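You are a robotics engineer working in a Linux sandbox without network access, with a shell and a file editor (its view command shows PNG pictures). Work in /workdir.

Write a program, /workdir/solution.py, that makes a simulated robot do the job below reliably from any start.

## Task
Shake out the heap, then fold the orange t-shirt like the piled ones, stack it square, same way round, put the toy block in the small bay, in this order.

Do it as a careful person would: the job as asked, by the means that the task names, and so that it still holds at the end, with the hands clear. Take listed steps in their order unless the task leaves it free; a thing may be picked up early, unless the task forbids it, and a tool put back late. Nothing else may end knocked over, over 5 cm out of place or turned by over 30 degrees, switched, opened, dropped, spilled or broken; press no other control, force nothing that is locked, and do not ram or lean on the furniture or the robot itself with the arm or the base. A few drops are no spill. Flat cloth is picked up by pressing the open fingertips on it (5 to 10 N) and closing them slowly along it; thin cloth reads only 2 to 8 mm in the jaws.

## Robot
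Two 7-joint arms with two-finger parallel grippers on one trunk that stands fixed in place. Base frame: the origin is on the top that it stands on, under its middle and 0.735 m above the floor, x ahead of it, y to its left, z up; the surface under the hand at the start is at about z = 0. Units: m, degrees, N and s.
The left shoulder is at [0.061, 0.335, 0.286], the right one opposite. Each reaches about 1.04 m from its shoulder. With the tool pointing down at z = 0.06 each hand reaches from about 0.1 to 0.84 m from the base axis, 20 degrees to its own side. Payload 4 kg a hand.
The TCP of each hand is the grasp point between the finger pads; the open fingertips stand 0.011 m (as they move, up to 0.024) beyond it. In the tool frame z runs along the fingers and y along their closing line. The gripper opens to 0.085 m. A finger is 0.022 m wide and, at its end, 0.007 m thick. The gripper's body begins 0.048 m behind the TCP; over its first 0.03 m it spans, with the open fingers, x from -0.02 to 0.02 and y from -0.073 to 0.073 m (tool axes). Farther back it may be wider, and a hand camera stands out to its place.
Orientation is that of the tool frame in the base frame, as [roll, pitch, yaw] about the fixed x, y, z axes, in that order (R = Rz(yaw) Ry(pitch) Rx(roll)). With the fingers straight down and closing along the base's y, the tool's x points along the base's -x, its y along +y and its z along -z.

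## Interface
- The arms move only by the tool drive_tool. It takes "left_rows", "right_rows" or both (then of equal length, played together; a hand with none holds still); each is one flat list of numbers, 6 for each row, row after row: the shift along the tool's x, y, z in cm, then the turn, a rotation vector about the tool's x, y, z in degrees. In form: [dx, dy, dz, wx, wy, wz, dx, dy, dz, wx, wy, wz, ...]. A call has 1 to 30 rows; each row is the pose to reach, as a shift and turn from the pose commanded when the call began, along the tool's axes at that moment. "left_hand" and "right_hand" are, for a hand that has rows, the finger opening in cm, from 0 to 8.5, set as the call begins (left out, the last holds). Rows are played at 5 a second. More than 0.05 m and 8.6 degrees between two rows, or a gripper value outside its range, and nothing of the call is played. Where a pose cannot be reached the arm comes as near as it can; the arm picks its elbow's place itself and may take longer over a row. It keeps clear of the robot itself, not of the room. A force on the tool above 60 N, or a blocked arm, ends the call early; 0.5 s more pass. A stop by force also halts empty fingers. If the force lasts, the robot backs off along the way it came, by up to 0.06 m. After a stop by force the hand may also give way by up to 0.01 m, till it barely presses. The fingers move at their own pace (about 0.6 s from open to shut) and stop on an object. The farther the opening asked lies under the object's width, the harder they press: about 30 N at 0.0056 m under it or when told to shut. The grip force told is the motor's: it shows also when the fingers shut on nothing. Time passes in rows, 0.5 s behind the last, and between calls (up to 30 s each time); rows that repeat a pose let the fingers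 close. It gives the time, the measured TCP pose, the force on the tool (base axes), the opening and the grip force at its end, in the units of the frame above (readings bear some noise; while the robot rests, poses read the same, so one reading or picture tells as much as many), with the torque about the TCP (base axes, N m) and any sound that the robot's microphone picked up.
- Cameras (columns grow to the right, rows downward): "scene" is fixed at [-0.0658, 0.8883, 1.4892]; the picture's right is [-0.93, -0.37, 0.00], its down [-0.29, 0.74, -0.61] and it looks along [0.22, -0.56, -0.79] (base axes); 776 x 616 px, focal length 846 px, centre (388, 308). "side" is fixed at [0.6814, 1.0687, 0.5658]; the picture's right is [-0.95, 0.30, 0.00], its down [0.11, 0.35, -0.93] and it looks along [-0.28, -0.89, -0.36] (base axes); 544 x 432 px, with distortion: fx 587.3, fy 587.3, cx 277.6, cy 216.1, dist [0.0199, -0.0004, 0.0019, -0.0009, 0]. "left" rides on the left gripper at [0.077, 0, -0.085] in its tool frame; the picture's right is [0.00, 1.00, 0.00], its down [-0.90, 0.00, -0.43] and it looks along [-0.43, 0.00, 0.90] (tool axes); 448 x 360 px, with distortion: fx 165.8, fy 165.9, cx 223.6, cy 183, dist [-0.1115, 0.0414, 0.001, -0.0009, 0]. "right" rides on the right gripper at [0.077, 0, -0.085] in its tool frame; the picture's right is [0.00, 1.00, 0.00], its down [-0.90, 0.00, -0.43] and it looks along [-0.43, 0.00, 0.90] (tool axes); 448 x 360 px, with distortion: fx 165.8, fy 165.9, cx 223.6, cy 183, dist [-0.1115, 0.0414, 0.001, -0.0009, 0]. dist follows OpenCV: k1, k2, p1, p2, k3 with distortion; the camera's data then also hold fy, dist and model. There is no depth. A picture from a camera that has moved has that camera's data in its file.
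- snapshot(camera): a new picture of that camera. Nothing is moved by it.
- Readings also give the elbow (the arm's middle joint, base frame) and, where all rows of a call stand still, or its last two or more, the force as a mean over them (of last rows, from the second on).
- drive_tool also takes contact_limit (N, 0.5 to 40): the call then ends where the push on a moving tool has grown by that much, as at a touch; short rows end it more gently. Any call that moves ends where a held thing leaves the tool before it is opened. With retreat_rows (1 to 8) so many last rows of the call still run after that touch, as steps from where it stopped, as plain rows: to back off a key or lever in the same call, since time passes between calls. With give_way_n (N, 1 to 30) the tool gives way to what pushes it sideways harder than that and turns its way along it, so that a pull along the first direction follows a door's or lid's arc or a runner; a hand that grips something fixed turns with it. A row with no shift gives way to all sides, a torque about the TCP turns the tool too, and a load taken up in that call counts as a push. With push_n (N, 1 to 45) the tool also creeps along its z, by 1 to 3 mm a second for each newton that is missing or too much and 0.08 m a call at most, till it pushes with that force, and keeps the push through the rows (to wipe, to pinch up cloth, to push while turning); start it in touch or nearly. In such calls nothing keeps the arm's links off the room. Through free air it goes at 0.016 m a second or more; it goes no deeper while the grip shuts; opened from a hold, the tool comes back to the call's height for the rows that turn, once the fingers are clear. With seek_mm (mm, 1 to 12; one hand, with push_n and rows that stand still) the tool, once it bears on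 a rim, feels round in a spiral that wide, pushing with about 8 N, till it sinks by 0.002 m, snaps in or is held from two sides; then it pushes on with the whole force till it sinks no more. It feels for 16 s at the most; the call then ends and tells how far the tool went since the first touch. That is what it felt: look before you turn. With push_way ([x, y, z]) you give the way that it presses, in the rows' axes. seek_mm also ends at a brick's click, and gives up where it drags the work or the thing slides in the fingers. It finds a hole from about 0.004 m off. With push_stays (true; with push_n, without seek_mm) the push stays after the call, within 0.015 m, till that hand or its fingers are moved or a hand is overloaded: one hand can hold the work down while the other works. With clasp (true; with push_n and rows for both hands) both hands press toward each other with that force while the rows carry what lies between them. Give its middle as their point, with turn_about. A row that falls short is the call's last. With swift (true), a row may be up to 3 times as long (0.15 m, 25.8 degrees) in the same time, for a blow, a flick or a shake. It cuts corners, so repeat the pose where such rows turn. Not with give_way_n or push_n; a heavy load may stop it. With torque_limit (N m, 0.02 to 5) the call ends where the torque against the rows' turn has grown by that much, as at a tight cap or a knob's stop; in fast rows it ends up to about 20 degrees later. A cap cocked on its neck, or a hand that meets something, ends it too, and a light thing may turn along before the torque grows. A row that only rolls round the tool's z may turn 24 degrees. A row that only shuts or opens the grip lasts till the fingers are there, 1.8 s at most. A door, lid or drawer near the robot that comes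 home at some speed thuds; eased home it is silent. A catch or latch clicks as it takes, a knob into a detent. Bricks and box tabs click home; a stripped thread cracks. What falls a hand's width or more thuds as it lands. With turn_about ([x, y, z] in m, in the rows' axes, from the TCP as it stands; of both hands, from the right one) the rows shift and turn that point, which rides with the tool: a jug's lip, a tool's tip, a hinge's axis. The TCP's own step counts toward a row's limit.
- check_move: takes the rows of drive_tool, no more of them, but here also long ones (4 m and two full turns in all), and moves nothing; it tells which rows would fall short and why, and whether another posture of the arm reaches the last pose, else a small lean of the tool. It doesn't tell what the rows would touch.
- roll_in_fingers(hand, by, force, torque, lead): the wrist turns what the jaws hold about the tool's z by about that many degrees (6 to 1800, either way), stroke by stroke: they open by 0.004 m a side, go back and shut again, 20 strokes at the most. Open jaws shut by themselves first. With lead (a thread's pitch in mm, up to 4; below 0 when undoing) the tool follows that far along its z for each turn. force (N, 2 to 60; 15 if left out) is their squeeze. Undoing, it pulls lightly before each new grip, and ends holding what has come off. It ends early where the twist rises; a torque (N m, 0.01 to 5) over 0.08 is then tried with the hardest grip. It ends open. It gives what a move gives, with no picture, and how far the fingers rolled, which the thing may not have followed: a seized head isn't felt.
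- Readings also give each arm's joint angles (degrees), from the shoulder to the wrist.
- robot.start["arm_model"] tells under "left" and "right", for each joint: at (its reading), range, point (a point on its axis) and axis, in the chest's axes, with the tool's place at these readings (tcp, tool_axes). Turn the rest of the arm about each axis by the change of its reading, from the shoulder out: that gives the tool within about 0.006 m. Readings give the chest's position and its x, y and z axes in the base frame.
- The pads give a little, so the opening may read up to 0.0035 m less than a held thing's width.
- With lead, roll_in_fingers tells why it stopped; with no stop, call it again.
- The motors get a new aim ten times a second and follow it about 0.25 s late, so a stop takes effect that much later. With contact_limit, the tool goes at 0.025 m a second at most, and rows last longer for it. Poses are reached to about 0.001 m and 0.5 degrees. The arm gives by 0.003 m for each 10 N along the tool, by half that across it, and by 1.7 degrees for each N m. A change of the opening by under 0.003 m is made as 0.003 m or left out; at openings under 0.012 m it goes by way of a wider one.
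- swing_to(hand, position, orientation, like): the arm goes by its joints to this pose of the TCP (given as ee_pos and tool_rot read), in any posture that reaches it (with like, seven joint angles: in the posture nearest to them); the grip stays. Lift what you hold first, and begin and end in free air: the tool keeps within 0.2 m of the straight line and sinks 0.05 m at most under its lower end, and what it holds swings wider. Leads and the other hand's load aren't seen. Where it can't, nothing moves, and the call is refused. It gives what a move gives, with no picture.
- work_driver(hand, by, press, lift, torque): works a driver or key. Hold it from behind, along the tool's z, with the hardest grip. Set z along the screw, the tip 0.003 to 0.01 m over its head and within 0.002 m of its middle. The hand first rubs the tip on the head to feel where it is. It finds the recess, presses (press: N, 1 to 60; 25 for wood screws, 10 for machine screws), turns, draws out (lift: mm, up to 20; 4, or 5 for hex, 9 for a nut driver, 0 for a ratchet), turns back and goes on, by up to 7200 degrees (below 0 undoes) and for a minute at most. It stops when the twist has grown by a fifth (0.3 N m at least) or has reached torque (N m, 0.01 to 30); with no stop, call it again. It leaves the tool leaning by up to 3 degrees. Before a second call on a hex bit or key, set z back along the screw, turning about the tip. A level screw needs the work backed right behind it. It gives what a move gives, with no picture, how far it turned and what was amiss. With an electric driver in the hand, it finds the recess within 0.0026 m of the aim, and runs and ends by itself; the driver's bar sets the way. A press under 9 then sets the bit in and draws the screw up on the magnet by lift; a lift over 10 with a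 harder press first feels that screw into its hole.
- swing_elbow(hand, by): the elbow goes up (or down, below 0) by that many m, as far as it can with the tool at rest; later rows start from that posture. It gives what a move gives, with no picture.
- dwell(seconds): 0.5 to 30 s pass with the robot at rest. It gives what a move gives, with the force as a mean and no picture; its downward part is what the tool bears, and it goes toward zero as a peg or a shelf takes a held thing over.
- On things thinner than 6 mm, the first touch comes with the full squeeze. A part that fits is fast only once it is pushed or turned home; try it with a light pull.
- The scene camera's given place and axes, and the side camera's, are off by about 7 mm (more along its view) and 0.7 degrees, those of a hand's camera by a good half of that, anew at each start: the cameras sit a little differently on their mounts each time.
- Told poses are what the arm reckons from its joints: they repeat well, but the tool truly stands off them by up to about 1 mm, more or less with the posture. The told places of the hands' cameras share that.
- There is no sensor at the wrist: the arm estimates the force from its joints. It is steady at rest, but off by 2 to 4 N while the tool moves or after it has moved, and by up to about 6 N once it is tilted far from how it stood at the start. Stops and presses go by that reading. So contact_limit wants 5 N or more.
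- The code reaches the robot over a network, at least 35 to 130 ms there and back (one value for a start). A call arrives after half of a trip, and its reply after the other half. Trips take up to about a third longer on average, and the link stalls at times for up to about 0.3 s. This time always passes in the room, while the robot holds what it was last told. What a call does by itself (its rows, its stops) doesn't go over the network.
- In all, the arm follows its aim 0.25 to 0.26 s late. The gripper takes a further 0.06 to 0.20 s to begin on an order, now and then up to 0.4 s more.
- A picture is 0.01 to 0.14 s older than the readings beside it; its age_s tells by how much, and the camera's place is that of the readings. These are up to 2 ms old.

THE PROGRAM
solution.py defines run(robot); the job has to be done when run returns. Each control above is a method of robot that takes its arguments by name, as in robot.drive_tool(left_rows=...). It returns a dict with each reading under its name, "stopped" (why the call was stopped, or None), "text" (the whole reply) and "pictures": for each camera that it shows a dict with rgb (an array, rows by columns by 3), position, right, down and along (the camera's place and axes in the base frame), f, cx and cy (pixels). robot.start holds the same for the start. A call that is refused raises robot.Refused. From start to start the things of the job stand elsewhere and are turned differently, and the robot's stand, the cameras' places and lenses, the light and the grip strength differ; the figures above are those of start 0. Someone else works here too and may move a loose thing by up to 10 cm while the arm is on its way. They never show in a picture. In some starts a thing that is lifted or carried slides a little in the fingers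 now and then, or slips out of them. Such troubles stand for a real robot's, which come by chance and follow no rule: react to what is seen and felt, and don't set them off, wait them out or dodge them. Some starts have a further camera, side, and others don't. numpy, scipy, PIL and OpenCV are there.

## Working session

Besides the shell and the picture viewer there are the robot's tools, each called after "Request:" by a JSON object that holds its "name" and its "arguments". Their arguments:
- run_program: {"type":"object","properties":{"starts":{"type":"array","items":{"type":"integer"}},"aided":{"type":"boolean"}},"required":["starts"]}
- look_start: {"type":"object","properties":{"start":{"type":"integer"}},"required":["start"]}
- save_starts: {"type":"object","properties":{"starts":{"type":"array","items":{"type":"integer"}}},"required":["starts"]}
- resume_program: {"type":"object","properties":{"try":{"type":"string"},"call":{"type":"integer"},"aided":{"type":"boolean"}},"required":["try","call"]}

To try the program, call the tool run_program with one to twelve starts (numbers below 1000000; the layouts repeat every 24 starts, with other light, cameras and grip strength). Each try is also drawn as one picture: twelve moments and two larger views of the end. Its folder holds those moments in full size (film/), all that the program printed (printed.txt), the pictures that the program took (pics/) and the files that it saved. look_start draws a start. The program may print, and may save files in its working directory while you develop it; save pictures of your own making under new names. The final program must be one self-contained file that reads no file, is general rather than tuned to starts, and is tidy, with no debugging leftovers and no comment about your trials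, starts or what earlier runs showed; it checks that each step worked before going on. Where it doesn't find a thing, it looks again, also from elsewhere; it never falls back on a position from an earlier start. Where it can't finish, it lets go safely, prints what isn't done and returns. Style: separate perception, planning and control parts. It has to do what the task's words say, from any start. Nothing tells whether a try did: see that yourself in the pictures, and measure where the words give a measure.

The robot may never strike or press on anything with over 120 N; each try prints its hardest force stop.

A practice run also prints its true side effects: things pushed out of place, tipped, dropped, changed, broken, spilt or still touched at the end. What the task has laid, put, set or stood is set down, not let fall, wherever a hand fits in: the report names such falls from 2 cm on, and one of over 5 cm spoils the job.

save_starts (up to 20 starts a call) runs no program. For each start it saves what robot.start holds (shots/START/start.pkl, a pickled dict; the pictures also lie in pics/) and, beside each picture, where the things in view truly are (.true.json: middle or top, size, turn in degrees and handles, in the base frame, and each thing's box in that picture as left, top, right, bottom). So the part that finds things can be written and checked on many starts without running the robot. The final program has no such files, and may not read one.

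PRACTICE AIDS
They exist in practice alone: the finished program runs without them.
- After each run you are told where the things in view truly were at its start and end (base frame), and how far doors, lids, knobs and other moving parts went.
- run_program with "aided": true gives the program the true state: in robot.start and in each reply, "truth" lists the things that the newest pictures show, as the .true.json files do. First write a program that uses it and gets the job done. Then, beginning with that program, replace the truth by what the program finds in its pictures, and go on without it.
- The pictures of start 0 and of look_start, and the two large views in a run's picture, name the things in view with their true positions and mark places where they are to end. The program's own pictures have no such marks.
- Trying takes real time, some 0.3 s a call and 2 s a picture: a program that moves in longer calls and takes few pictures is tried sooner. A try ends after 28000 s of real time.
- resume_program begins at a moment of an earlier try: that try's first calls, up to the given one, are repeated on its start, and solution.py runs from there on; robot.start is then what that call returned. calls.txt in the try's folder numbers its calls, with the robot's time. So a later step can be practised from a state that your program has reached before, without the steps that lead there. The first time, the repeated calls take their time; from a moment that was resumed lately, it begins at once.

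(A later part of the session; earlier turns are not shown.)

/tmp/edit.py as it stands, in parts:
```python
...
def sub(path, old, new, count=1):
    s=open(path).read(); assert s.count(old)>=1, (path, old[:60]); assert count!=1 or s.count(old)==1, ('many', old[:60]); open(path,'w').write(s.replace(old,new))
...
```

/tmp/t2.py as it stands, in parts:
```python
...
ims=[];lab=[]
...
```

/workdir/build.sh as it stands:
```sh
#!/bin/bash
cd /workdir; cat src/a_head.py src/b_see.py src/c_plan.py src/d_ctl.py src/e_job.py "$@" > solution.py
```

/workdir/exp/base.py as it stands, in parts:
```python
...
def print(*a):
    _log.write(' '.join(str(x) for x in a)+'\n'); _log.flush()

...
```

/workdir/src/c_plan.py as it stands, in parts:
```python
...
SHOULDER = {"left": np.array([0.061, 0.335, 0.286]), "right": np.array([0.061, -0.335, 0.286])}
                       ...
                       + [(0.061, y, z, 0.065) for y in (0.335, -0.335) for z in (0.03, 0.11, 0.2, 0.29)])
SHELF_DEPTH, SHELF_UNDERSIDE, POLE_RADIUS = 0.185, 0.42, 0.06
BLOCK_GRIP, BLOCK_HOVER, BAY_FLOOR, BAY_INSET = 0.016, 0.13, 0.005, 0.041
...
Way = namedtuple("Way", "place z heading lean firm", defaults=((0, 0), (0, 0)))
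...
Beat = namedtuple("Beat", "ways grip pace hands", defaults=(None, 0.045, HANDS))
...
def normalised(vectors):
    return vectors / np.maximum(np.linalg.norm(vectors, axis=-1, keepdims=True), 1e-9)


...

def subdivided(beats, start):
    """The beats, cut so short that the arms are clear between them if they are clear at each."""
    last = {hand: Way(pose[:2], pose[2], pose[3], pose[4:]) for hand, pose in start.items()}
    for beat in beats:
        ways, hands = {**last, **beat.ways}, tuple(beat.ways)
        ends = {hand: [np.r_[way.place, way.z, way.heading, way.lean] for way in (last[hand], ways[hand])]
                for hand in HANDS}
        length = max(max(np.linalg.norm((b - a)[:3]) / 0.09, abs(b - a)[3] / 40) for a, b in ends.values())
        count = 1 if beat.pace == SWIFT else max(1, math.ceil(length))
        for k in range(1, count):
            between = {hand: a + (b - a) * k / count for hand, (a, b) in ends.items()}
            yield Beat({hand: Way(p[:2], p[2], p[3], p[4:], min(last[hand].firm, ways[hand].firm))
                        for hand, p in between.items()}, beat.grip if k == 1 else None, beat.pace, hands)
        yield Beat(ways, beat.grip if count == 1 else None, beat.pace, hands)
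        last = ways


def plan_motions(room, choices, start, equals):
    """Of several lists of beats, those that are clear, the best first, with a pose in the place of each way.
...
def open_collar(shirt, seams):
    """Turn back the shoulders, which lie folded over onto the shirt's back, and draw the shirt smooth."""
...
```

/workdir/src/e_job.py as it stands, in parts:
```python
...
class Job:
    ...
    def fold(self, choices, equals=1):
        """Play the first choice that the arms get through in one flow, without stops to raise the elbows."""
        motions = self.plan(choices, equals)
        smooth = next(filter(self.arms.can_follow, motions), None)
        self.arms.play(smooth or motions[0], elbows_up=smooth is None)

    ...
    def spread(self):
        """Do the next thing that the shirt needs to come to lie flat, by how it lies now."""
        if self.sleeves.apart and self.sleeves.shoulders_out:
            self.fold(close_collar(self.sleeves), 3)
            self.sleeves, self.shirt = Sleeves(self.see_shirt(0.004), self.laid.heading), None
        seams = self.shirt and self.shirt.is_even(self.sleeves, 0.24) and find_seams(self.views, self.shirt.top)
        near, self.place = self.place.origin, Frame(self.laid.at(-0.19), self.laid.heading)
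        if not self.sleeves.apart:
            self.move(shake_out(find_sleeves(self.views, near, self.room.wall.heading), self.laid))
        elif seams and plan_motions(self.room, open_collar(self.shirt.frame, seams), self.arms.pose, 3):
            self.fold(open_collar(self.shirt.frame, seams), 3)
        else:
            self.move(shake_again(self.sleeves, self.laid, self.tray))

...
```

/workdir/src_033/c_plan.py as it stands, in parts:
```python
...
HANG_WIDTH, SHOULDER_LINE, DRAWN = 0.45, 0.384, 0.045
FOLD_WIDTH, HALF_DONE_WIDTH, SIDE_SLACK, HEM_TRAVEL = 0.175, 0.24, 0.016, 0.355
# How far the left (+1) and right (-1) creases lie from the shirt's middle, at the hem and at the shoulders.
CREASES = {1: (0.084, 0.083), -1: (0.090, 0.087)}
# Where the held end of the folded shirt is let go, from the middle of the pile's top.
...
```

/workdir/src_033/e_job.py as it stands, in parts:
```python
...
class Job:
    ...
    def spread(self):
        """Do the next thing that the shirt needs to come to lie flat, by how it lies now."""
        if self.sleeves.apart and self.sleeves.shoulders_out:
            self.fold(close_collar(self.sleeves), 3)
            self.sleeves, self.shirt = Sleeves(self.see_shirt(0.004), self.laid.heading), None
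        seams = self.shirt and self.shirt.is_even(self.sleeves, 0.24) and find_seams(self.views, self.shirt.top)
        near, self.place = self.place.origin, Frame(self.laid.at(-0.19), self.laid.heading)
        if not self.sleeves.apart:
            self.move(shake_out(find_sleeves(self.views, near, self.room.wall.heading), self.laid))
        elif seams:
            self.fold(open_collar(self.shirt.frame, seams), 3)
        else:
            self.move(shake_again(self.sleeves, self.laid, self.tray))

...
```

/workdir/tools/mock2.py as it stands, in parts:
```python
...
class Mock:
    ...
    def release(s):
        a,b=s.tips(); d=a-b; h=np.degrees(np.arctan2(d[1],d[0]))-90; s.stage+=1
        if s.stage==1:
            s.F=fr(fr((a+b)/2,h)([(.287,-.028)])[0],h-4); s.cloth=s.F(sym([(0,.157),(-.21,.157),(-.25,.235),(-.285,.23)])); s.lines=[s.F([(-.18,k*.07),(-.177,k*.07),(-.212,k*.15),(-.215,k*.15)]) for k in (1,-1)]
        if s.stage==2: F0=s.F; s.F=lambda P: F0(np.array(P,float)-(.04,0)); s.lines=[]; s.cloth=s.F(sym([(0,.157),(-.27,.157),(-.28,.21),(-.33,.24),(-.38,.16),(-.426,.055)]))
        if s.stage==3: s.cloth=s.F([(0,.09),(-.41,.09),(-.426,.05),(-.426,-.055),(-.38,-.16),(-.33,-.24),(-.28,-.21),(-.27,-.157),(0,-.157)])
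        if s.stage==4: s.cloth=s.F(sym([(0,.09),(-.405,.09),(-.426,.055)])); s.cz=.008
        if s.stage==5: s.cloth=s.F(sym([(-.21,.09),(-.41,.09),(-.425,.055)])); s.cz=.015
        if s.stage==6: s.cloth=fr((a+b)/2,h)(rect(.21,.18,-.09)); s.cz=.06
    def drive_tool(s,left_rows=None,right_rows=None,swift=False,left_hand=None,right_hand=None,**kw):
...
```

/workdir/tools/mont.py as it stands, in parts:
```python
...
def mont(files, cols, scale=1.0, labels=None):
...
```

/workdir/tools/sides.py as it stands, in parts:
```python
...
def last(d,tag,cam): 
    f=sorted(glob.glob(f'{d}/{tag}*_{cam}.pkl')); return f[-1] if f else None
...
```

```bash
cd /workdir && rm -rf src_034 && cp -r src src_034 && cp src_033/*.py src/ && sed -i 's/if s.stage==6: s.cloth=fr((a+b)\/2,h)(rect(.21,.18,-.09))/if s.stage==6: s.cloth=fr((a+b)\/2,h)(rect(.21,.18,.08))/' tools/mock2.py && cat > /tmp/e3.py <<'EOF'
exec(open('/tmp/edit.py').read())
P='src/c_plan.py'; J='src/e_job.py'
sub(J,'''        elif seams:
            self.fold(open_collar(self.shirt.frame, seams), 3)
''','''        elif seams and plan_motions(self.room, open_collar(self.shirt.frame, seams), self.arms.pose, 3):
            self.fold(open_collar(self.shirt.frame, seams), 3)
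''')
sub(P,'''def subdivided(beats, start):
''','''def round_shoulder(hand, place, z):
    """A place on the way, moved out from the arm's own shoulder if the hand is raised."""
    offset = place - SHOULDER[hand][:2]
    return place + normalised(offset) * max(SHOULDER_BERTH - np.linalg.norm(offset), 0) * (z > 0.18)


def subdivided(beats, start):
''')
sub(P,'''            yield Beat({hand: Way(p[:2], p[2], p[3], p[4:], min(last[hand].firm, ways[hand].firm))
''','''            yield Beat({hand: Way(round_shoulder(hand, p[:2], p[2]), p[2], p[3], p[4:], min(last[hand].firm, ways[hand].firm))
''')
sub(P,'SHELF_DEPTH, SHELF_UNDERSIDE, POLE_RADIUS = 0.185, 0.42, 0.06','SHELF_DEPTH, SHELF_UNDERSIDE, POLE_RADIUS, SHOULDER_BERTH = 0.185, 0.42, 0.06, 0.14')
sub(P,'CREASES = {1: (0.084, 0.083), -1: (0.090, 0.087)}','CREASES = {1: (0.080, 0.084), -1: (0.085, 0.088)}')
sub(P,'HEM_TRAVEL = 0.175, 0.24,','HEM_TRAVEL = 0.175, 0.238,')
EOF
python /tmp/e3.py; ls runs/033_start5472/film runs/033_start5550/film; cat tools/ref.py | head -30
```

```text
runs/033_start5472/film:
00_0s.png
01_17s.png
02_48s.png
03_59s.png
04_76s.png
05_99s.png
06_119s.png
07_142s.png
08_169s.png
09_190s.png
10_226s.png
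11_255s.png

runs/033_start5550/film:
00_0s.png
01_20s.png
02_49s.png
03_71s.png
04_84s.png
05_101s.png
06_113s.png
07_135s.png
08_153s.png
09_184s.png
10_207s.png
11_239s.png
from tools.s import *
from tools.stages import fused
import re
S=mod(); ims=[]
for n in sys.argv[2:]:
    d=f'runs/{int(sys.argv[1]):03d}_start{n}'; txt=open(d+'/log.txt').read(); P=re.findall(r'pile true \[(.*?)\] (\S+)',txt)[-1]; P=S.Frame(np.array(P[0].split(),float),float(P[1]))
    c=re.search(r'cal \[(.*?)\] \[(.*?)\]',txt); cal=np.array(c[2].split(),float)/1000; res=0.0006; col=[]
    for tag,z,gain in (('stack',0.042,480),('s5',0.066,280)):
        v=S.View(pk(f'{d}/{tag}_right.pkl'),0.02,cal); g=S.Grid(S.Box(P.origin,P.heading,.28,.25),res); u,w=v.project(np.dstack([g.points,np.full(g.points.shape[:2],z)]))
        im=cv2.remap(v.camera['rgb'].astype(np.float32),u,w,cv2.INTER_CUBIC)*np.median(v.image/(v.camera['rgb']+4.),axis=(0,1)); o=np.ascontiguousarray(np.clip(im*gain,0,255).astype(np.uint8)[...,::-1])
        cv2.polylines(o,[np.c_[g.index(S.Box(P.origin,P.heading,.229,.189).corners())[::-1]].astype(np.int32)],True,(0,0,255),1); col.append(o[::-1,::-1])
    ims.append(np.vstack(col))
cv2.imwrite('out/a.png',np.hstack(ims))
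```

```bash
cd /workdir && cat > tools/side.py <<'EOF'
from tools.s import *
import re
S=mod(); ims=[]
for n in sys.argv[2:]:
    d=f'runs/{int(sys.argv[1]):03d}_start{n}'; col=[]
    for f in ('s6_right','block_right','blockb_right'):
        if os.path.exists(f'{d}/{f}.pkl') and len(col)<1:
            im=pk(f'{d}/{f}.pkl')['rgb'][...,::-1]; col.append(cv2.resize(im[:250],None,fx=1.7,fy=1.7,interpolation=cv2.INTER_CUBIC))
    ims.append(np.vstack(col))
cv2.imwrite('out/a.png',mont(ims,2,1.0,sys.argv[2:]))
EOF
python -m tools.side 33 5472 5550 5706 5757; python - <<'EOF'
import cv2,glob,numpy as np
a=[cv2.imread(sorted(glob.glob(f'/workdir/runs/033_start{n}/film/*'))[k]) for n in (5472,5550,5706,5757) for k in (0,-1)]
print(a[0].shape)
cv2.imwrite('/workdir/out/b.png',np.vstack([np.hstack([cv2.resize(x,None,fx=0.6,fy=0.6,interpolation=cv2.INTER_AREA) for x in a[k::2]]) for k in (0,1)]))
EOF
```

```text
(400, 640, 3)
```

View /workdir/out/a.png

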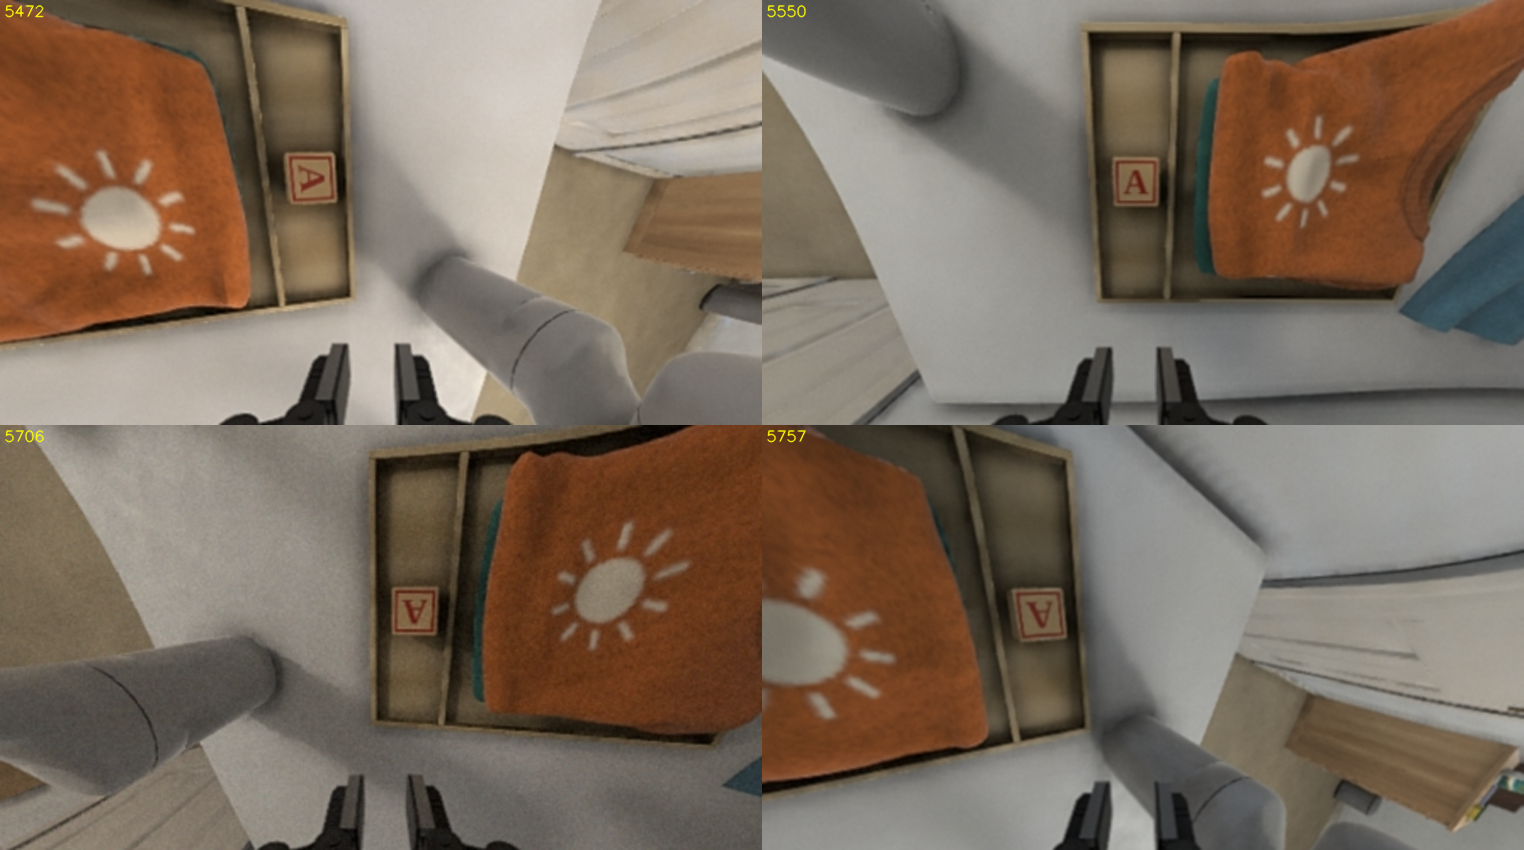

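```bash
cd /workdir && ls && cat build.sh && wc -l src/*.py && awk 'length>125 {print FILENAME": "FNR": "length}' src/*.py
```

```text
build.sh
exp
out
pics
runs
shots
solution.py
src
src_009
src_010
src_014
src_017
src_018
src_019
src_022
src_023
src_024
src_026
src_027
src_028
src_030
src_032
src_033
src_034
start0
tools
#!/bin/bash
cd /workdir; cat src/a_head.py src/b_see.py src/c_plan.py src/d_ctl.py src/e_job.py "$@" > solution.py
   70 src/a_head.py
  399 src/b_see.py
  530 src/c_plan.py
  193 src/d_ctl.py
  257 src/e_job.py
 1449 total
src/c_plan.py: 218: 126
src/c_plan.py: 505: 131
src/c_plan.py: 512: 126
src/d_ctl.py: 61: 133
src/e_job.py: 195: 126
```

```bash
cd /workdir && cat src/a_head.py src/b_see.py
```

```text
"""Shake out a t-shirt, fold it, stack it on the pile and put the toy block away.

Parts: geometry, perception (pictures -> places), planning (places -> hand paths),
control (paths -> robot calls) and the job itself. Units are m and degrees.
"""
import contextlib
import itertools
import math
from collections import namedtuple

import cv2
import numpy as np
from scipy.spatial.transform import Rotation

HANDS = ("left", "right")
SIDE = {"left": 1, "right": -1}


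class Setback(Exception):
    """A step did not work."""


# ---------------------------------------------------------------- geometry

def unit(heading):
    return np.array([math.cos(math.radians(heading)), math.sin(math.radians(heading))])


def heading_of(vector):
    return math.degrees(math.atan2(vector[1], vector[0]))


def wrap(angle):
    return (angle + 180) % 360 - 180


class Frame:
    """A place on the table with a heading: 'ahead' runs along it, 'left' across it."""

    def __init__(self, origin, heading):
        self.origin, self.heading = np.array(origin[:2], float), heading
        self.axes = np.array([unit(heading), unit(heading + 90)])

    def at(self, ahead, left=0.0):
        return self.origin + ahead * self.axes[0] + left * self.axes[1]

    def local(self, points):
        return (np.asarray(points)[..., :2] - self.origin) @ self.axes.T


class Box(Frame):
    """A rectangle about its middle, 'length' along the heading."""

    def __init__(self, origin, heading, length, width):
        super().__init__(origin, heading)
        self.length, self.width = length, width

    def corners(self):
        return np.array([self.at(a * self.length / 2, b * self.width / 2)
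                         for a, b in ((1, 1), (1, -1), (-1, -1), (-1, 1))])

    def contains(self, points, margin=0.0):
        return (abs(self.local(points)) < (self.length / 2 + margin, self.width / 2 + margin)).all(-1)

    def facing(self, heading):
        """The same rectangle, described from the side nearest to this heading."""
        quarters = round(wrap(heading - self.heading) / 90)
        size = (self.width, self.length) if quarters % 2 else (self.length, self.width)
        return Box(self.origin, wrap(self.heading + 90 * quarters), *size)


# -------------------------------------------------------------- perception

# Colours as ranges of log(red/green) and log(green/blue), with the table top as white.
ORANGE = ((0.36, 1.4), (0.36, 1.4))
TEAL = ((-0.9, -0.36), (-0.06, 0.14))
TRAY_WOOD = ((0.04, 0.24), (0.13, 0.45))
BLOCK_WOOD = ((0.12, 1.5), (0.14, 0.6))
TABLE_GREY = ((-0.07, 0.07), (-0.08, 0.09))
PACKETS = (((0.6, 1.4), (-0.1, 0.25)), ((0.03, 0.27), (0.58, 1.3)),
           ((-0.8, -0.35), (0.2, 0.45)), ((-0.6, -0.25), (-0.5, -0.25)))
LETTER_RED = 0.29

PILE_TOP, TRAY_RIM, BLOCK_SIZE, PACKET_MIDDLE = 0.047, 0.018, 0.04, 0.03
BODY_WIDTH, SHOULDER_GRIP = 0.315, 0.11


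class View:
    """One picture, balanced to the table's white, to be read at points of the base frame."""

    def __init__(self, picture, opening=None, offset=(0, 0, 0)):
        self.camera, self.on_hand = picture, opening is not None
        self.axes = np.array([picture[name] for name in ("right", "down", "along")], float)
        self.position = picture["position"] + offset @ self.axes
        image = cv2.GaussianBlur(picture["rgb"].astype(np.float32), (0, 0), 0.7) + 4
        self.clear = np.ones(image.shape[:2], np.float32)
        if opening is not None:
            row, column = np.indices(self.clear.shape)
            below = row - picture["cy"] - 5
            self.clear[(below > 0) & (abs(column - picture["cx"]) < 22 + 700 * opening + 1.25 * below)] = 0
        pixels = image[self.clear > 0][::7]
        light = pixels.mean(1)
        pale = (np.ptp(pixels, axis=1) < 0.3 * pixels.max(1)) & (light > np.percentile(light, 45))
        self.image = image / np.median(pixels[pale] if pale.any() else pixels, axis=0)

    def project(self, points):
        camera, rays = self.camera, (points - self.position) @ self.axes.T
        depth = np.maximum(rays[..., 2], 1e-3)
        x, y = rays[..., 0] / depth, rays[..., 1] / depth
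        k1, k2, p1, p2, k3 = camera.get("dist", np.zeros(5))
        r2 = np.minimum(x * x + y * y, 25)
        gain = 1 + r2 * (k1 + r2 * (k2 + r2 * k3))
        x, y = (x * gain + 2 * p1 * x * y + p2 * (r2 + 2 * x * x),
                y * gain + 2 * p2 * x * y + p1 * (r2 + 2 * y * y))
        return (np.clip(camera["cx"] + camera["f"] * x, -9, 9999).astype(np.float32),
                np.clip(camera["cy"] + camera.get("fy", camera["f"]) * y, -9, 9999).astype(np.float32))


def mount_offset(view, tcp, tool):
    """How far a hand's camera sits off its told place, in its own axes, judged by the wide open fingers."""
    face, inside, end = 0.0128, 0.0425, -0.0277
    along, across = end + np.linspace(0.0012, 0.028, 9), inside + np.array([0.001, 0.003, 0.005])
    light = list(itertools.product([face], across, along))
    dark = [*itertools.product(face - np.array([0.0015, 0.005]), [inside], along),
            *itertools.product([face], across, (end - 0.001, end - 0.003))]
    marks = np.vstack([np.multiply(light + dark, (1, sign, 1)) for sign in (1, -1)])
    pattern = np.tile([1] * len(light) + [-1] * len(dark), 2)
    pattern = (pattern - pattern.mean()) / pattern.std()
    grey, offset = np.log(view.image.mean(2)), np.zeros(3)
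    for step, count in ((0.0015, 10), (0.0003, 6)):
        offsets = offset + step * np.array(list(itertools.product(range(-count, count + 1), repeat=3)))
        seen = cv2.remap(grey, *view.project(tcp + (marks - offsets[:, None]) @ tool.T), cv2.INTER_LINEAR)
        match = (seen * pattern).mean(1) / (seen.std(1) + 0.02)
        offset = offsets[match.argmax()]
    return view.axes @ tool @ offset * (match.max() > 0.7)


class Grid:
    """Square cells over a box on the table; rows run ahead and columns to the left."""

    def __init__(self, box, cell):
        self.box, self.cell = box, cell
        ahead, left = np.meshgrid(np.arange(-box.length / 2, box.length / 2, cell),
                                  np.arange(-box.width / 2, box.width / 2, cell), indexing="ij")
        self.points = box.origin + np.dstack([ahead, left]) @ box.axes

    def index(self, points):
        cells = (self.box.local(points) + (self.box.length / 2, self.box.width / 2)) / self.cell
        cells = np.clip(np.rint(cells).astype(int), 0, np.array(self.points.shape[:2]) - 1)
        return cells[..., 0], cells[..., 1]

    def disc(self, radius):
        size = 2 * round(radius / self.cell) + 1
        return cv2.getStructuringElement(cv2.MORPH_ELLIPSE, (size, size))

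    def morph(self, mask, operation, radius):
        return cv2.morphologyEx(mask.astype(np.uint8), operation, self.disc(radius)) > 0

    def around(self, mask, width):
        return self.morph(mask, cv2.MORPH_DILATE, width) & ~self.morph(mask, cv2.MORPH_DILATE, 0.012)

    def blobs(self, mask, smallest, largest=10.0):
        """The connected parts of a mask with an area in this range, the largest first."""
        count, labels, stats, _ = cv2.connectedComponentsWithStats(mask.astype(np.uint8))
        areas = stats[:, cv2.CC_STAT_AREA] * self.cell ** 2
        return [labels == k for k in sorted(range(1, count), key=lambda k: -areas[k])
                if smallest <= areas[k] <= largest]

    def outline(self, mask):
        contours, _ = cv2.findContours(mask.astype(np.uint8), cv2.RETR_EXTERNAL, cv2.CHAIN_APPROX_NONE)
        cells = max(contours, key=len)[:, 0]
        return self.points[cells[:, 1], cells[:, 0]]


class Plan:
    """What a view shows of a level plane, seen from straight above."""

    def __init__(self, view, grid, height):
        u, v = view.project(np.dstack([grid.points, np.full(grid.points.shape[:2], height)]))
        self.seen = cv2.remap(view.clear, u, v, cv2.INTER_LINEAR) > 0.99
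        colour = np.log(cv2.remap(view.image, u, v, cv2.INTER_LINEAR, borderValue=(1, 1, 1)))
        self.red, self.yellow = colour[..., 0] - colour[..., 1], colour[..., 1] - colour[..., 2]
        self.light = np.exp(colour.max(2))

    def coloured(self, colour):
        (red_low, red_high), (yellow_low, yellow_high) = colour
        return ((self.red > red_low) & (self.red < red_high)
                & (self.yellow > yellow_low) & (self.yellow < yellow_high) & (self.light > 0.1))

    def bare(self):
        return self.coloured(TABLE_GREY) & (self.light > 0.42)


TABLE_GRID = Grid(Box((0.45, 0), 0, 1.2, 1.9), 0.004)


def agreed(plans, masks):
    """The cells that are set in every plan that sees them: tall things lose their smear."""
    seen = np.any([plan.seen for plan in plans], axis=0)
    return seen & np.all([mask | ~plan.seen for plan, mask in zip(plans, masks)], axis=0)


def bounding_box(points):
    middle, size, angle = cv2.minAreaRect(points.astype(np.float32))
    return Box(middle, angle, *size)


def edge(points, frame, start, end):
    """The line (offset, slope) that bounds the points ahead of the frame, over a stretch across it."""
    ahead, left = frame.local(points).T
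    stations = np.linspace(start, end, 13)
    near = [ahead[abs(left - station) < 0.004] for station in stations]
    if sum(len(part) > 0 for part in near) < 7:
        raise Setback("an edge is not in sight")
    across, reach = np.array([(station, part.max()) for station, part in zip(stations, near) if len(part)]).T
    first, second = np.triu_indices(len(across), 3)
    slope = np.median((reach[second] - reach[first]) / (across[second] - across[first]))
    return np.median(reach - slope * across), slope


def fitted_box(points, heading):
    """The rectangle through the middle stretches of an outline's four sides."""
    box = bounding_box(points).facing(heading)
    for _ in range(2):
        spans = (0.36 * box.width, 0.36 * box.length) * 2
        sides = [edge(points, Frame(box.origin, box.heading + 90 * k), -span, span) for k, span in enumerate(spans)]
        (front, left, back, right), slopes = np.array(sides).T
        turn = math.degrees(math.atan(np.average(slopes, weights=np.square(spans))))
        box = Box(box.at((front - back) / 2, (left - right) / 2), box.heading - turn, front + back, left + right)
    return box


def find_back_wall(views):
    """The row of packets along the back wall, as a frame that faces the wall."""
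    spots = []
    for view in views:
        plan = Plan(view, TABLE_GRID, PACKET_MIDDLE)
        for colour in PACKETS:
            mask = TABLE_GRID.morph(plan.coloured(colour) & (plan.light > 0.3), cv2.MORPH_OPEN, 0.008)
            spots += [TABLE_GRID.points[blob].mean(0) for blob in TABLE_GRID.blobs(mask, 0.0009, 0.009)]
    spots = np.array([spot for spot in spots if spot[0] > 0.25])
    best = spots[:0]
    for one, other in itertools.combinations(spots, 2):
        if np.linalg.norm(one - other) > 0.15:
            row = spots[abs(Frame(one, heading_of(other - one)).local(spots)[:, 1]) < 0.02]
            best = max(best, row, key=len)
    if len(best) < 3:
        return None
    normal = np.linalg.svd(best - best.mean(0))[2][1]
    return Frame(best.mean(0), heading_of(normal * np.sign(normal @ best.mean(0))))


def spot(views, colour, ground):
    """Roughly where cloth of this colour lies on that ground, even if it is partly hidden."""
    spots = []
    for view in views:
        plan = Plan(view, TABLE_GRID, 0.04)
        for blob in TABLE_GRID.blobs(TABLE_GRID.morph(plan.coloured(colour) & plan.seen, cv2.MORPH_OPEN, 0.008), 0.004):
            share = plan.coloured(ground)[TABLE_GRID.around(blob, 0.06) & plan.seen].mean()
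            if share > 0.2:
                spots.append((share * blob.sum(), TABLE_GRID.points[blob].mean(0)))
    return max(spots, key=lambda item: item[0])[1] if spots else None


def find_cloth(views, grid, height):
    """The cells that the orange shirt covers."""
    plans = [Plan(view, grid, height) for view in views]
    mask = grid.morph(agreed(plans, [plan.coloured(ORANGE) for plan in plans]), cv2.MORPH_CLOSE, 0.004)
    blobs = grid.blobs(mask, 0.012)
    return blobs[0] if blobs else None


def collar_strength(view, box, height):
    """How much seam shows in the middle of the box's front end."""
    grid = Grid(Box(box.at(box.length / 2 - 0.045), box.heading, 0.05, 0.09), 0.002)
    light = np.log(Plan(view, grid, height).light)
    return np.abs(cv2.GaussianBlur(light, (0, 0), 1) - cv2.GaussianBlur(light, (0, 0), 4)).mean()


def find_pile(view):
    """The top shirt of the pile, heading for its collar, if the view shows all of it."""
    plan = Plan(view, TABLE_GRID, PILE_TOP)
    for blob in TABLE_GRID.blobs(plan.coloured(TEAL) & plan.seen, 0.02, 0.07):
        rim = TABLE_GRID.morph(blob, cv2.MORPH_DILATE, 0.036) & ~blob
        if plan.seen[rim].all() and plan.coloured(TRAY_WOOD)[rim].mean() > 0.2:
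            grid = Grid(Box(TABLE_GRID.points[blob].mean(0), 0, 0.4, 0.4), 0.002)
            points = grid.outline(grid.blobs(Plan(view, grid, PILE_TOP - 0.008).coloured(TEAL), 0)[0])
            rough = bounding_box(points)
            pile = fitted_box(points, rough.heading + (0 if rough.length > rough.width else 90))
            return max(pile, pile.facing(pile.heading + 180), key=lambda box: collar_strength(view, box, PILE_TOP))
    return None


def find_tray(view, pile):
    """The tray that the pile lies in, heading for its small bay."""
    grid = Grid(Box(pile.origin, pile.heading, 0.56, 0.4), 0.002)
    plan = Plan(view, grid, TRAY_RIM)
    mask = grid.morph(plan.coloured(TRAY_WOOD) | plan.coloured(TEAL) | plan.coloured(ORANGE), cv2.MORPH_CLOSE, 0.012)
    blobs = grid.blobs(grid.morph(mask, cv2.MORPH_OPEN, 0.01), 0.05)
    if not blobs:
        raise Setback("the tray is not in sight")
    tray = fitted_box(grid.outline(blobs[0]), pile.heading)
    return tray.facing(heading_of(tray.origin - pile.origin))


def block_colour(view, grid, height, tray):
    """The cells that show the block's wood, leaving out those in line with the tray."""
    plan = Plan(view, grid, height)
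    mask = plan.coloured(BLOCK_WOOD) & plan.seen
    if tray:
        eye, above = view.position[:2], view.position[2]
        mask &= ~tray.contains(eye + (grid.points - eye) * (above - TRAY_RIM) / (above - height), 0.005)
    return plan, mask


def find_block(views, wall, tray):
    """The toy block on the bare table, from the view that looks down on it most steeply."""
    found = []
    for view in views:
        plan, mask = block_colour(view, TABLE_GRID, BLOCK_SIZE, tray)
        for blob in TABLE_GRID.blobs(TABLE_GRID.morph(mask, cv2.MORPH_OPEN, 0.008), 0.0009, 0.005):
            middle = TABLE_GRID.points[blob].mean(0)
            lettered = np.percentile(plan.red[blob], 90) > LETTER_RED
            alone = plan.bare()[TABLE_GRID.around(blob, 0.03)].mean() > (0.4 if tray else 0.55)
            if lettered and alone and wall.local(middle)[0] < -0.08:
                offset = view.position[:2] - middle
                found.append((np.linalg.norm(offset) / view.position[2], view, middle))
    if not found:
        return None
    _, view, middle = min(found, key=lambda item: item[0])
    grid = Grid(Box(middle, 0, 0.14, 0.14), 0.001)
    (_, top), (low, foot) = (block_colour(view, grid, height, tray) for height in (BLOCK_SIZE, 0.004))
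    mask = grid.morph(top & (foot | ~low.seen), cv2.MORPH_CLOSE, 0.003)
    blobs = grid.blobs(grid.morph(mask, cv2.MORPH_OPEN, 0.003), 0.0005)
    return bounding_box(grid.outline(blobs[0])) if blobs else None


def block_is_in(view, bay):
    grid = Grid(Box(bay.origin, bay.heading, 0.044, 0.21), 0.002)
    plan = Plan(view, grid, BLOCK_SIZE)
    return ((plan.red > LETTER_RED) & plan.seen).sum() * grid.cell ** 2 > 0.00025


def free_room(views, cloth, solids):
    """For each cell of the table, how far it is to the nearest thing that is not the shirt."""
    plans = [Plan(view, TABLE_GRID, 0.0) for view in views]
    taken = agreed(plans, [~plan.bare() & ~plan.coloured(ORANGE) for plan in plans])
    taken &= ~TABLE_GRID.morph(cloth, cv2.MORPH_DILATE, 0.03)
    taken = TABLE_GRID.morph(taken, cv2.MORPH_OPEN, 0.008)
    for box in solids:
        taken |= box.contains(TABLE_GRID.points)
    return cv2.distanceTransform((~taken).astype(np.uint8), cv2.DIST_L2, 5) * TABLE_GRID.cell


def cloth_outline(views, near, height):
    grid = Grid(Box(near, 0, 0.84, 0.84), 0.002)
    mask = find_cloth(views, grid, height)
    if mask is None:
        raise Setback("the shirt is not in sight")
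    return grid.outline(mask)


def tip_of(outline, heading, near=None):
    """The point of an outline, or of its part near a place, that sticks out farthest along a heading."""
    points = outline if near is None else outline[np.linalg.norm(outline - near, axis=1) < 0.03]
    if not len(points):
        raise Setback("a sleeve is not where it was")
    reach = points @ unit(heading)
    return points[reach > reach.max() - 0.003].mean(0)


def find_sleeves(views, near, heading):
    """The two corners that stick out of the heap farthest from each other, each seen from its own side."""
    hull = cv2.convexHull(cloth_outline(views.values(), near, 0.005).astype(np.float32))[:, 0]
    spans = np.linalg.norm(hull[:, None] - hull, axis=2)
    left = max(np.unravel_index(spans.argmax(), spans.shape), key=lambda k: hull[k] @ unit(heading + 90))
    far = hull[spans[left] > spans.max() - 0.015]
    across = heading_of(hull[left] - far.mean(0))
    corners = {"left": (across, hull[left]), "right": (across + 153, far[(far @ unit(across + 90)).argmax()])}
    tips = {}
    for hand, (outward, corner) in corners.items():
        in_sight = Plan(views[hand], Grid(Box(corner, 0, 0.06, 0.06), 0.01), 0.0).seen.all()
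        tips[hand] = tip_of(cloth_outline([views[hand]] if in_sight else views.values(), near, 0.003), outward, corner)
    return tips


def flap_edge(view, crease, left):
    """Where the shoulder seam of a flap that lies folded over a crease shows as a dark line, if it does."""
    grid = Grid(Box(crease.at(0.09, left), crease.heading, 0.2, 0.07), 0.001)
    light = np.log(Plan(view, grid, 0.005).light)
    dark = np.clip(cv2.GaussianBlur(light, (0, 0), 6) - cv2.GaussianBlur(light, (0, 0), 1.2), -0.06, 0.06)
    depth, slope, across = np.meshgrid(np.arange(0.055, 0.13, 0.001), np.arange(0.15, 0.75, 0.05),
                                       np.linspace(-0.03, 0.03, 31), indexing="ij")
    lines = crease.origin + np.stack([depth - slope * across * np.sign(left), left + across], -1) @ crease.axes
    darkness = dark[grid.index(lines)].mean(2).max(1)
    return crease.at(depth[darkness.argmax(), 0, 0], left) if darkness.max() > 0.03 else None


def find_seams(views, crease):
    """Both shoulder seams of a shirt whose top lies folded over a crease, if both show."""
    seams = {hand: flap_edge(views[hand], crease, 0.01 + SHOULDER_GRIP * SIDE[hand]) for hand in HANDS}
    return None if any(seam is None for seam in seams.values()) else seams


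class Shape:
    """An outline, measured in a frame."""

    def __init__(self, outline, frame):
        self.frame, self.local = frame, frame.local(outline)

    def reach(self, axis, sign, station):
        near = self.local[abs(self.local[:, 1 - axis] - station) < 0.006, axis] * sign
        if not len(near):
            raise Setback("the shirt is out of shape")
        return sign * near.max()

    def end(self, sign, left):
        """Where the outline's front (+1) or back (-1) end is, at a place across it."""
        return self.reach(0, sign, left)

    def side(self, sign, ahead):
        """Where the outline's left (+1) or right (-1) side is, at a place along it."""
        return self.reach(1, sign, ahead)

    def hem_corner(self, sign):
        return np.array([-0.022, self.side(sign, -0.025)])

    def cuff(self, sign):
        """The outer end of a sleeve."""
        upper = self.local[self.local[:, 0] < self.local[:, 0].min() + 0.2]
        reach = upper[:, 1] * sign
        return np.array([upper[reach > reach.max() - 0.015, 0].mean(), sign * reach.max()])


class Sleeves(Shape):
    """A shirt that has been laid down, however well. Its frame stands between the cuffs and heads for the hem."""

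    def __init__(self, outline, heading):
        self.tips = {hand: tip_of(outline, heading + 110 * SIDE[hand]) for hand in HANDS}
        across = self.tips["left"] - self.tips["right"]
        super().__init__(outline, Frame(self.tips["right"] + across / 2, heading_of(across) - 90))
        self.apart = np.linalg.norm(across) > 0.33 and abs(wrap(self.frame.heading - heading)) < 35
        body = self.local[abs(self.local[:, 1]) < 0.12, 0]
        self.shoulders_out = body.min() < -0.05 and body.max() > 0.18


class Spread(Shape):
    """A shirt that lies spread out. Its frame stands mid-hem and heads from the collar to the hem."""

    def __init__(self, outline, heading):
        reach = Frame((0, 0), heading).local(outline)
        lower = reach[reach[:, 0] > reach[:, 0].max() - 0.15, 1]
        frame = Frame(Frame((0, 0), heading).at(reach[:, 0].max(), (lower.min() + lower.max()) / 2), heading)
        for _ in range(3):
            hem, hem_slope = edge(outline, frame, -0.11, 0.11)
            left, left_slope = edge(outline, Frame(frame.origin, frame.heading + 90), 0.04, 0.16)
            right, right_slope = edge(outline, Frame(frame.origin, frame.heading - 90), -0.16, -0.04)
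            left, right = left + 0.1 * left_slope, right - 0.1 * right_slope
            turn = math.degrees(math.atan((2 * hem_slope + left_slope + right_slope) / 4))
            frame = Frame(frame.at(hem, (left - right) / 2), frame.heading - turn)
        super().__init__(outline, frame)
        self.width = left + right
        self.length, slope = edge(outline, Frame(frame.origin, frame.heading + 180), -0.11, 0.11)
        self.top = Frame(frame.at(-self.length), frame.heading - math.degrees(math.atan(slope)))

    def is_even(self, sleeves, length):
        """Whether the body has its full width and at least this length, and lies square to the sleeves."""
        return (abs(self.width - BODY_WIDTH) < 0.03 and self.length > length
                and abs(wrap(self.frame.heading - sleeves.frame.heading)) < 12)
```

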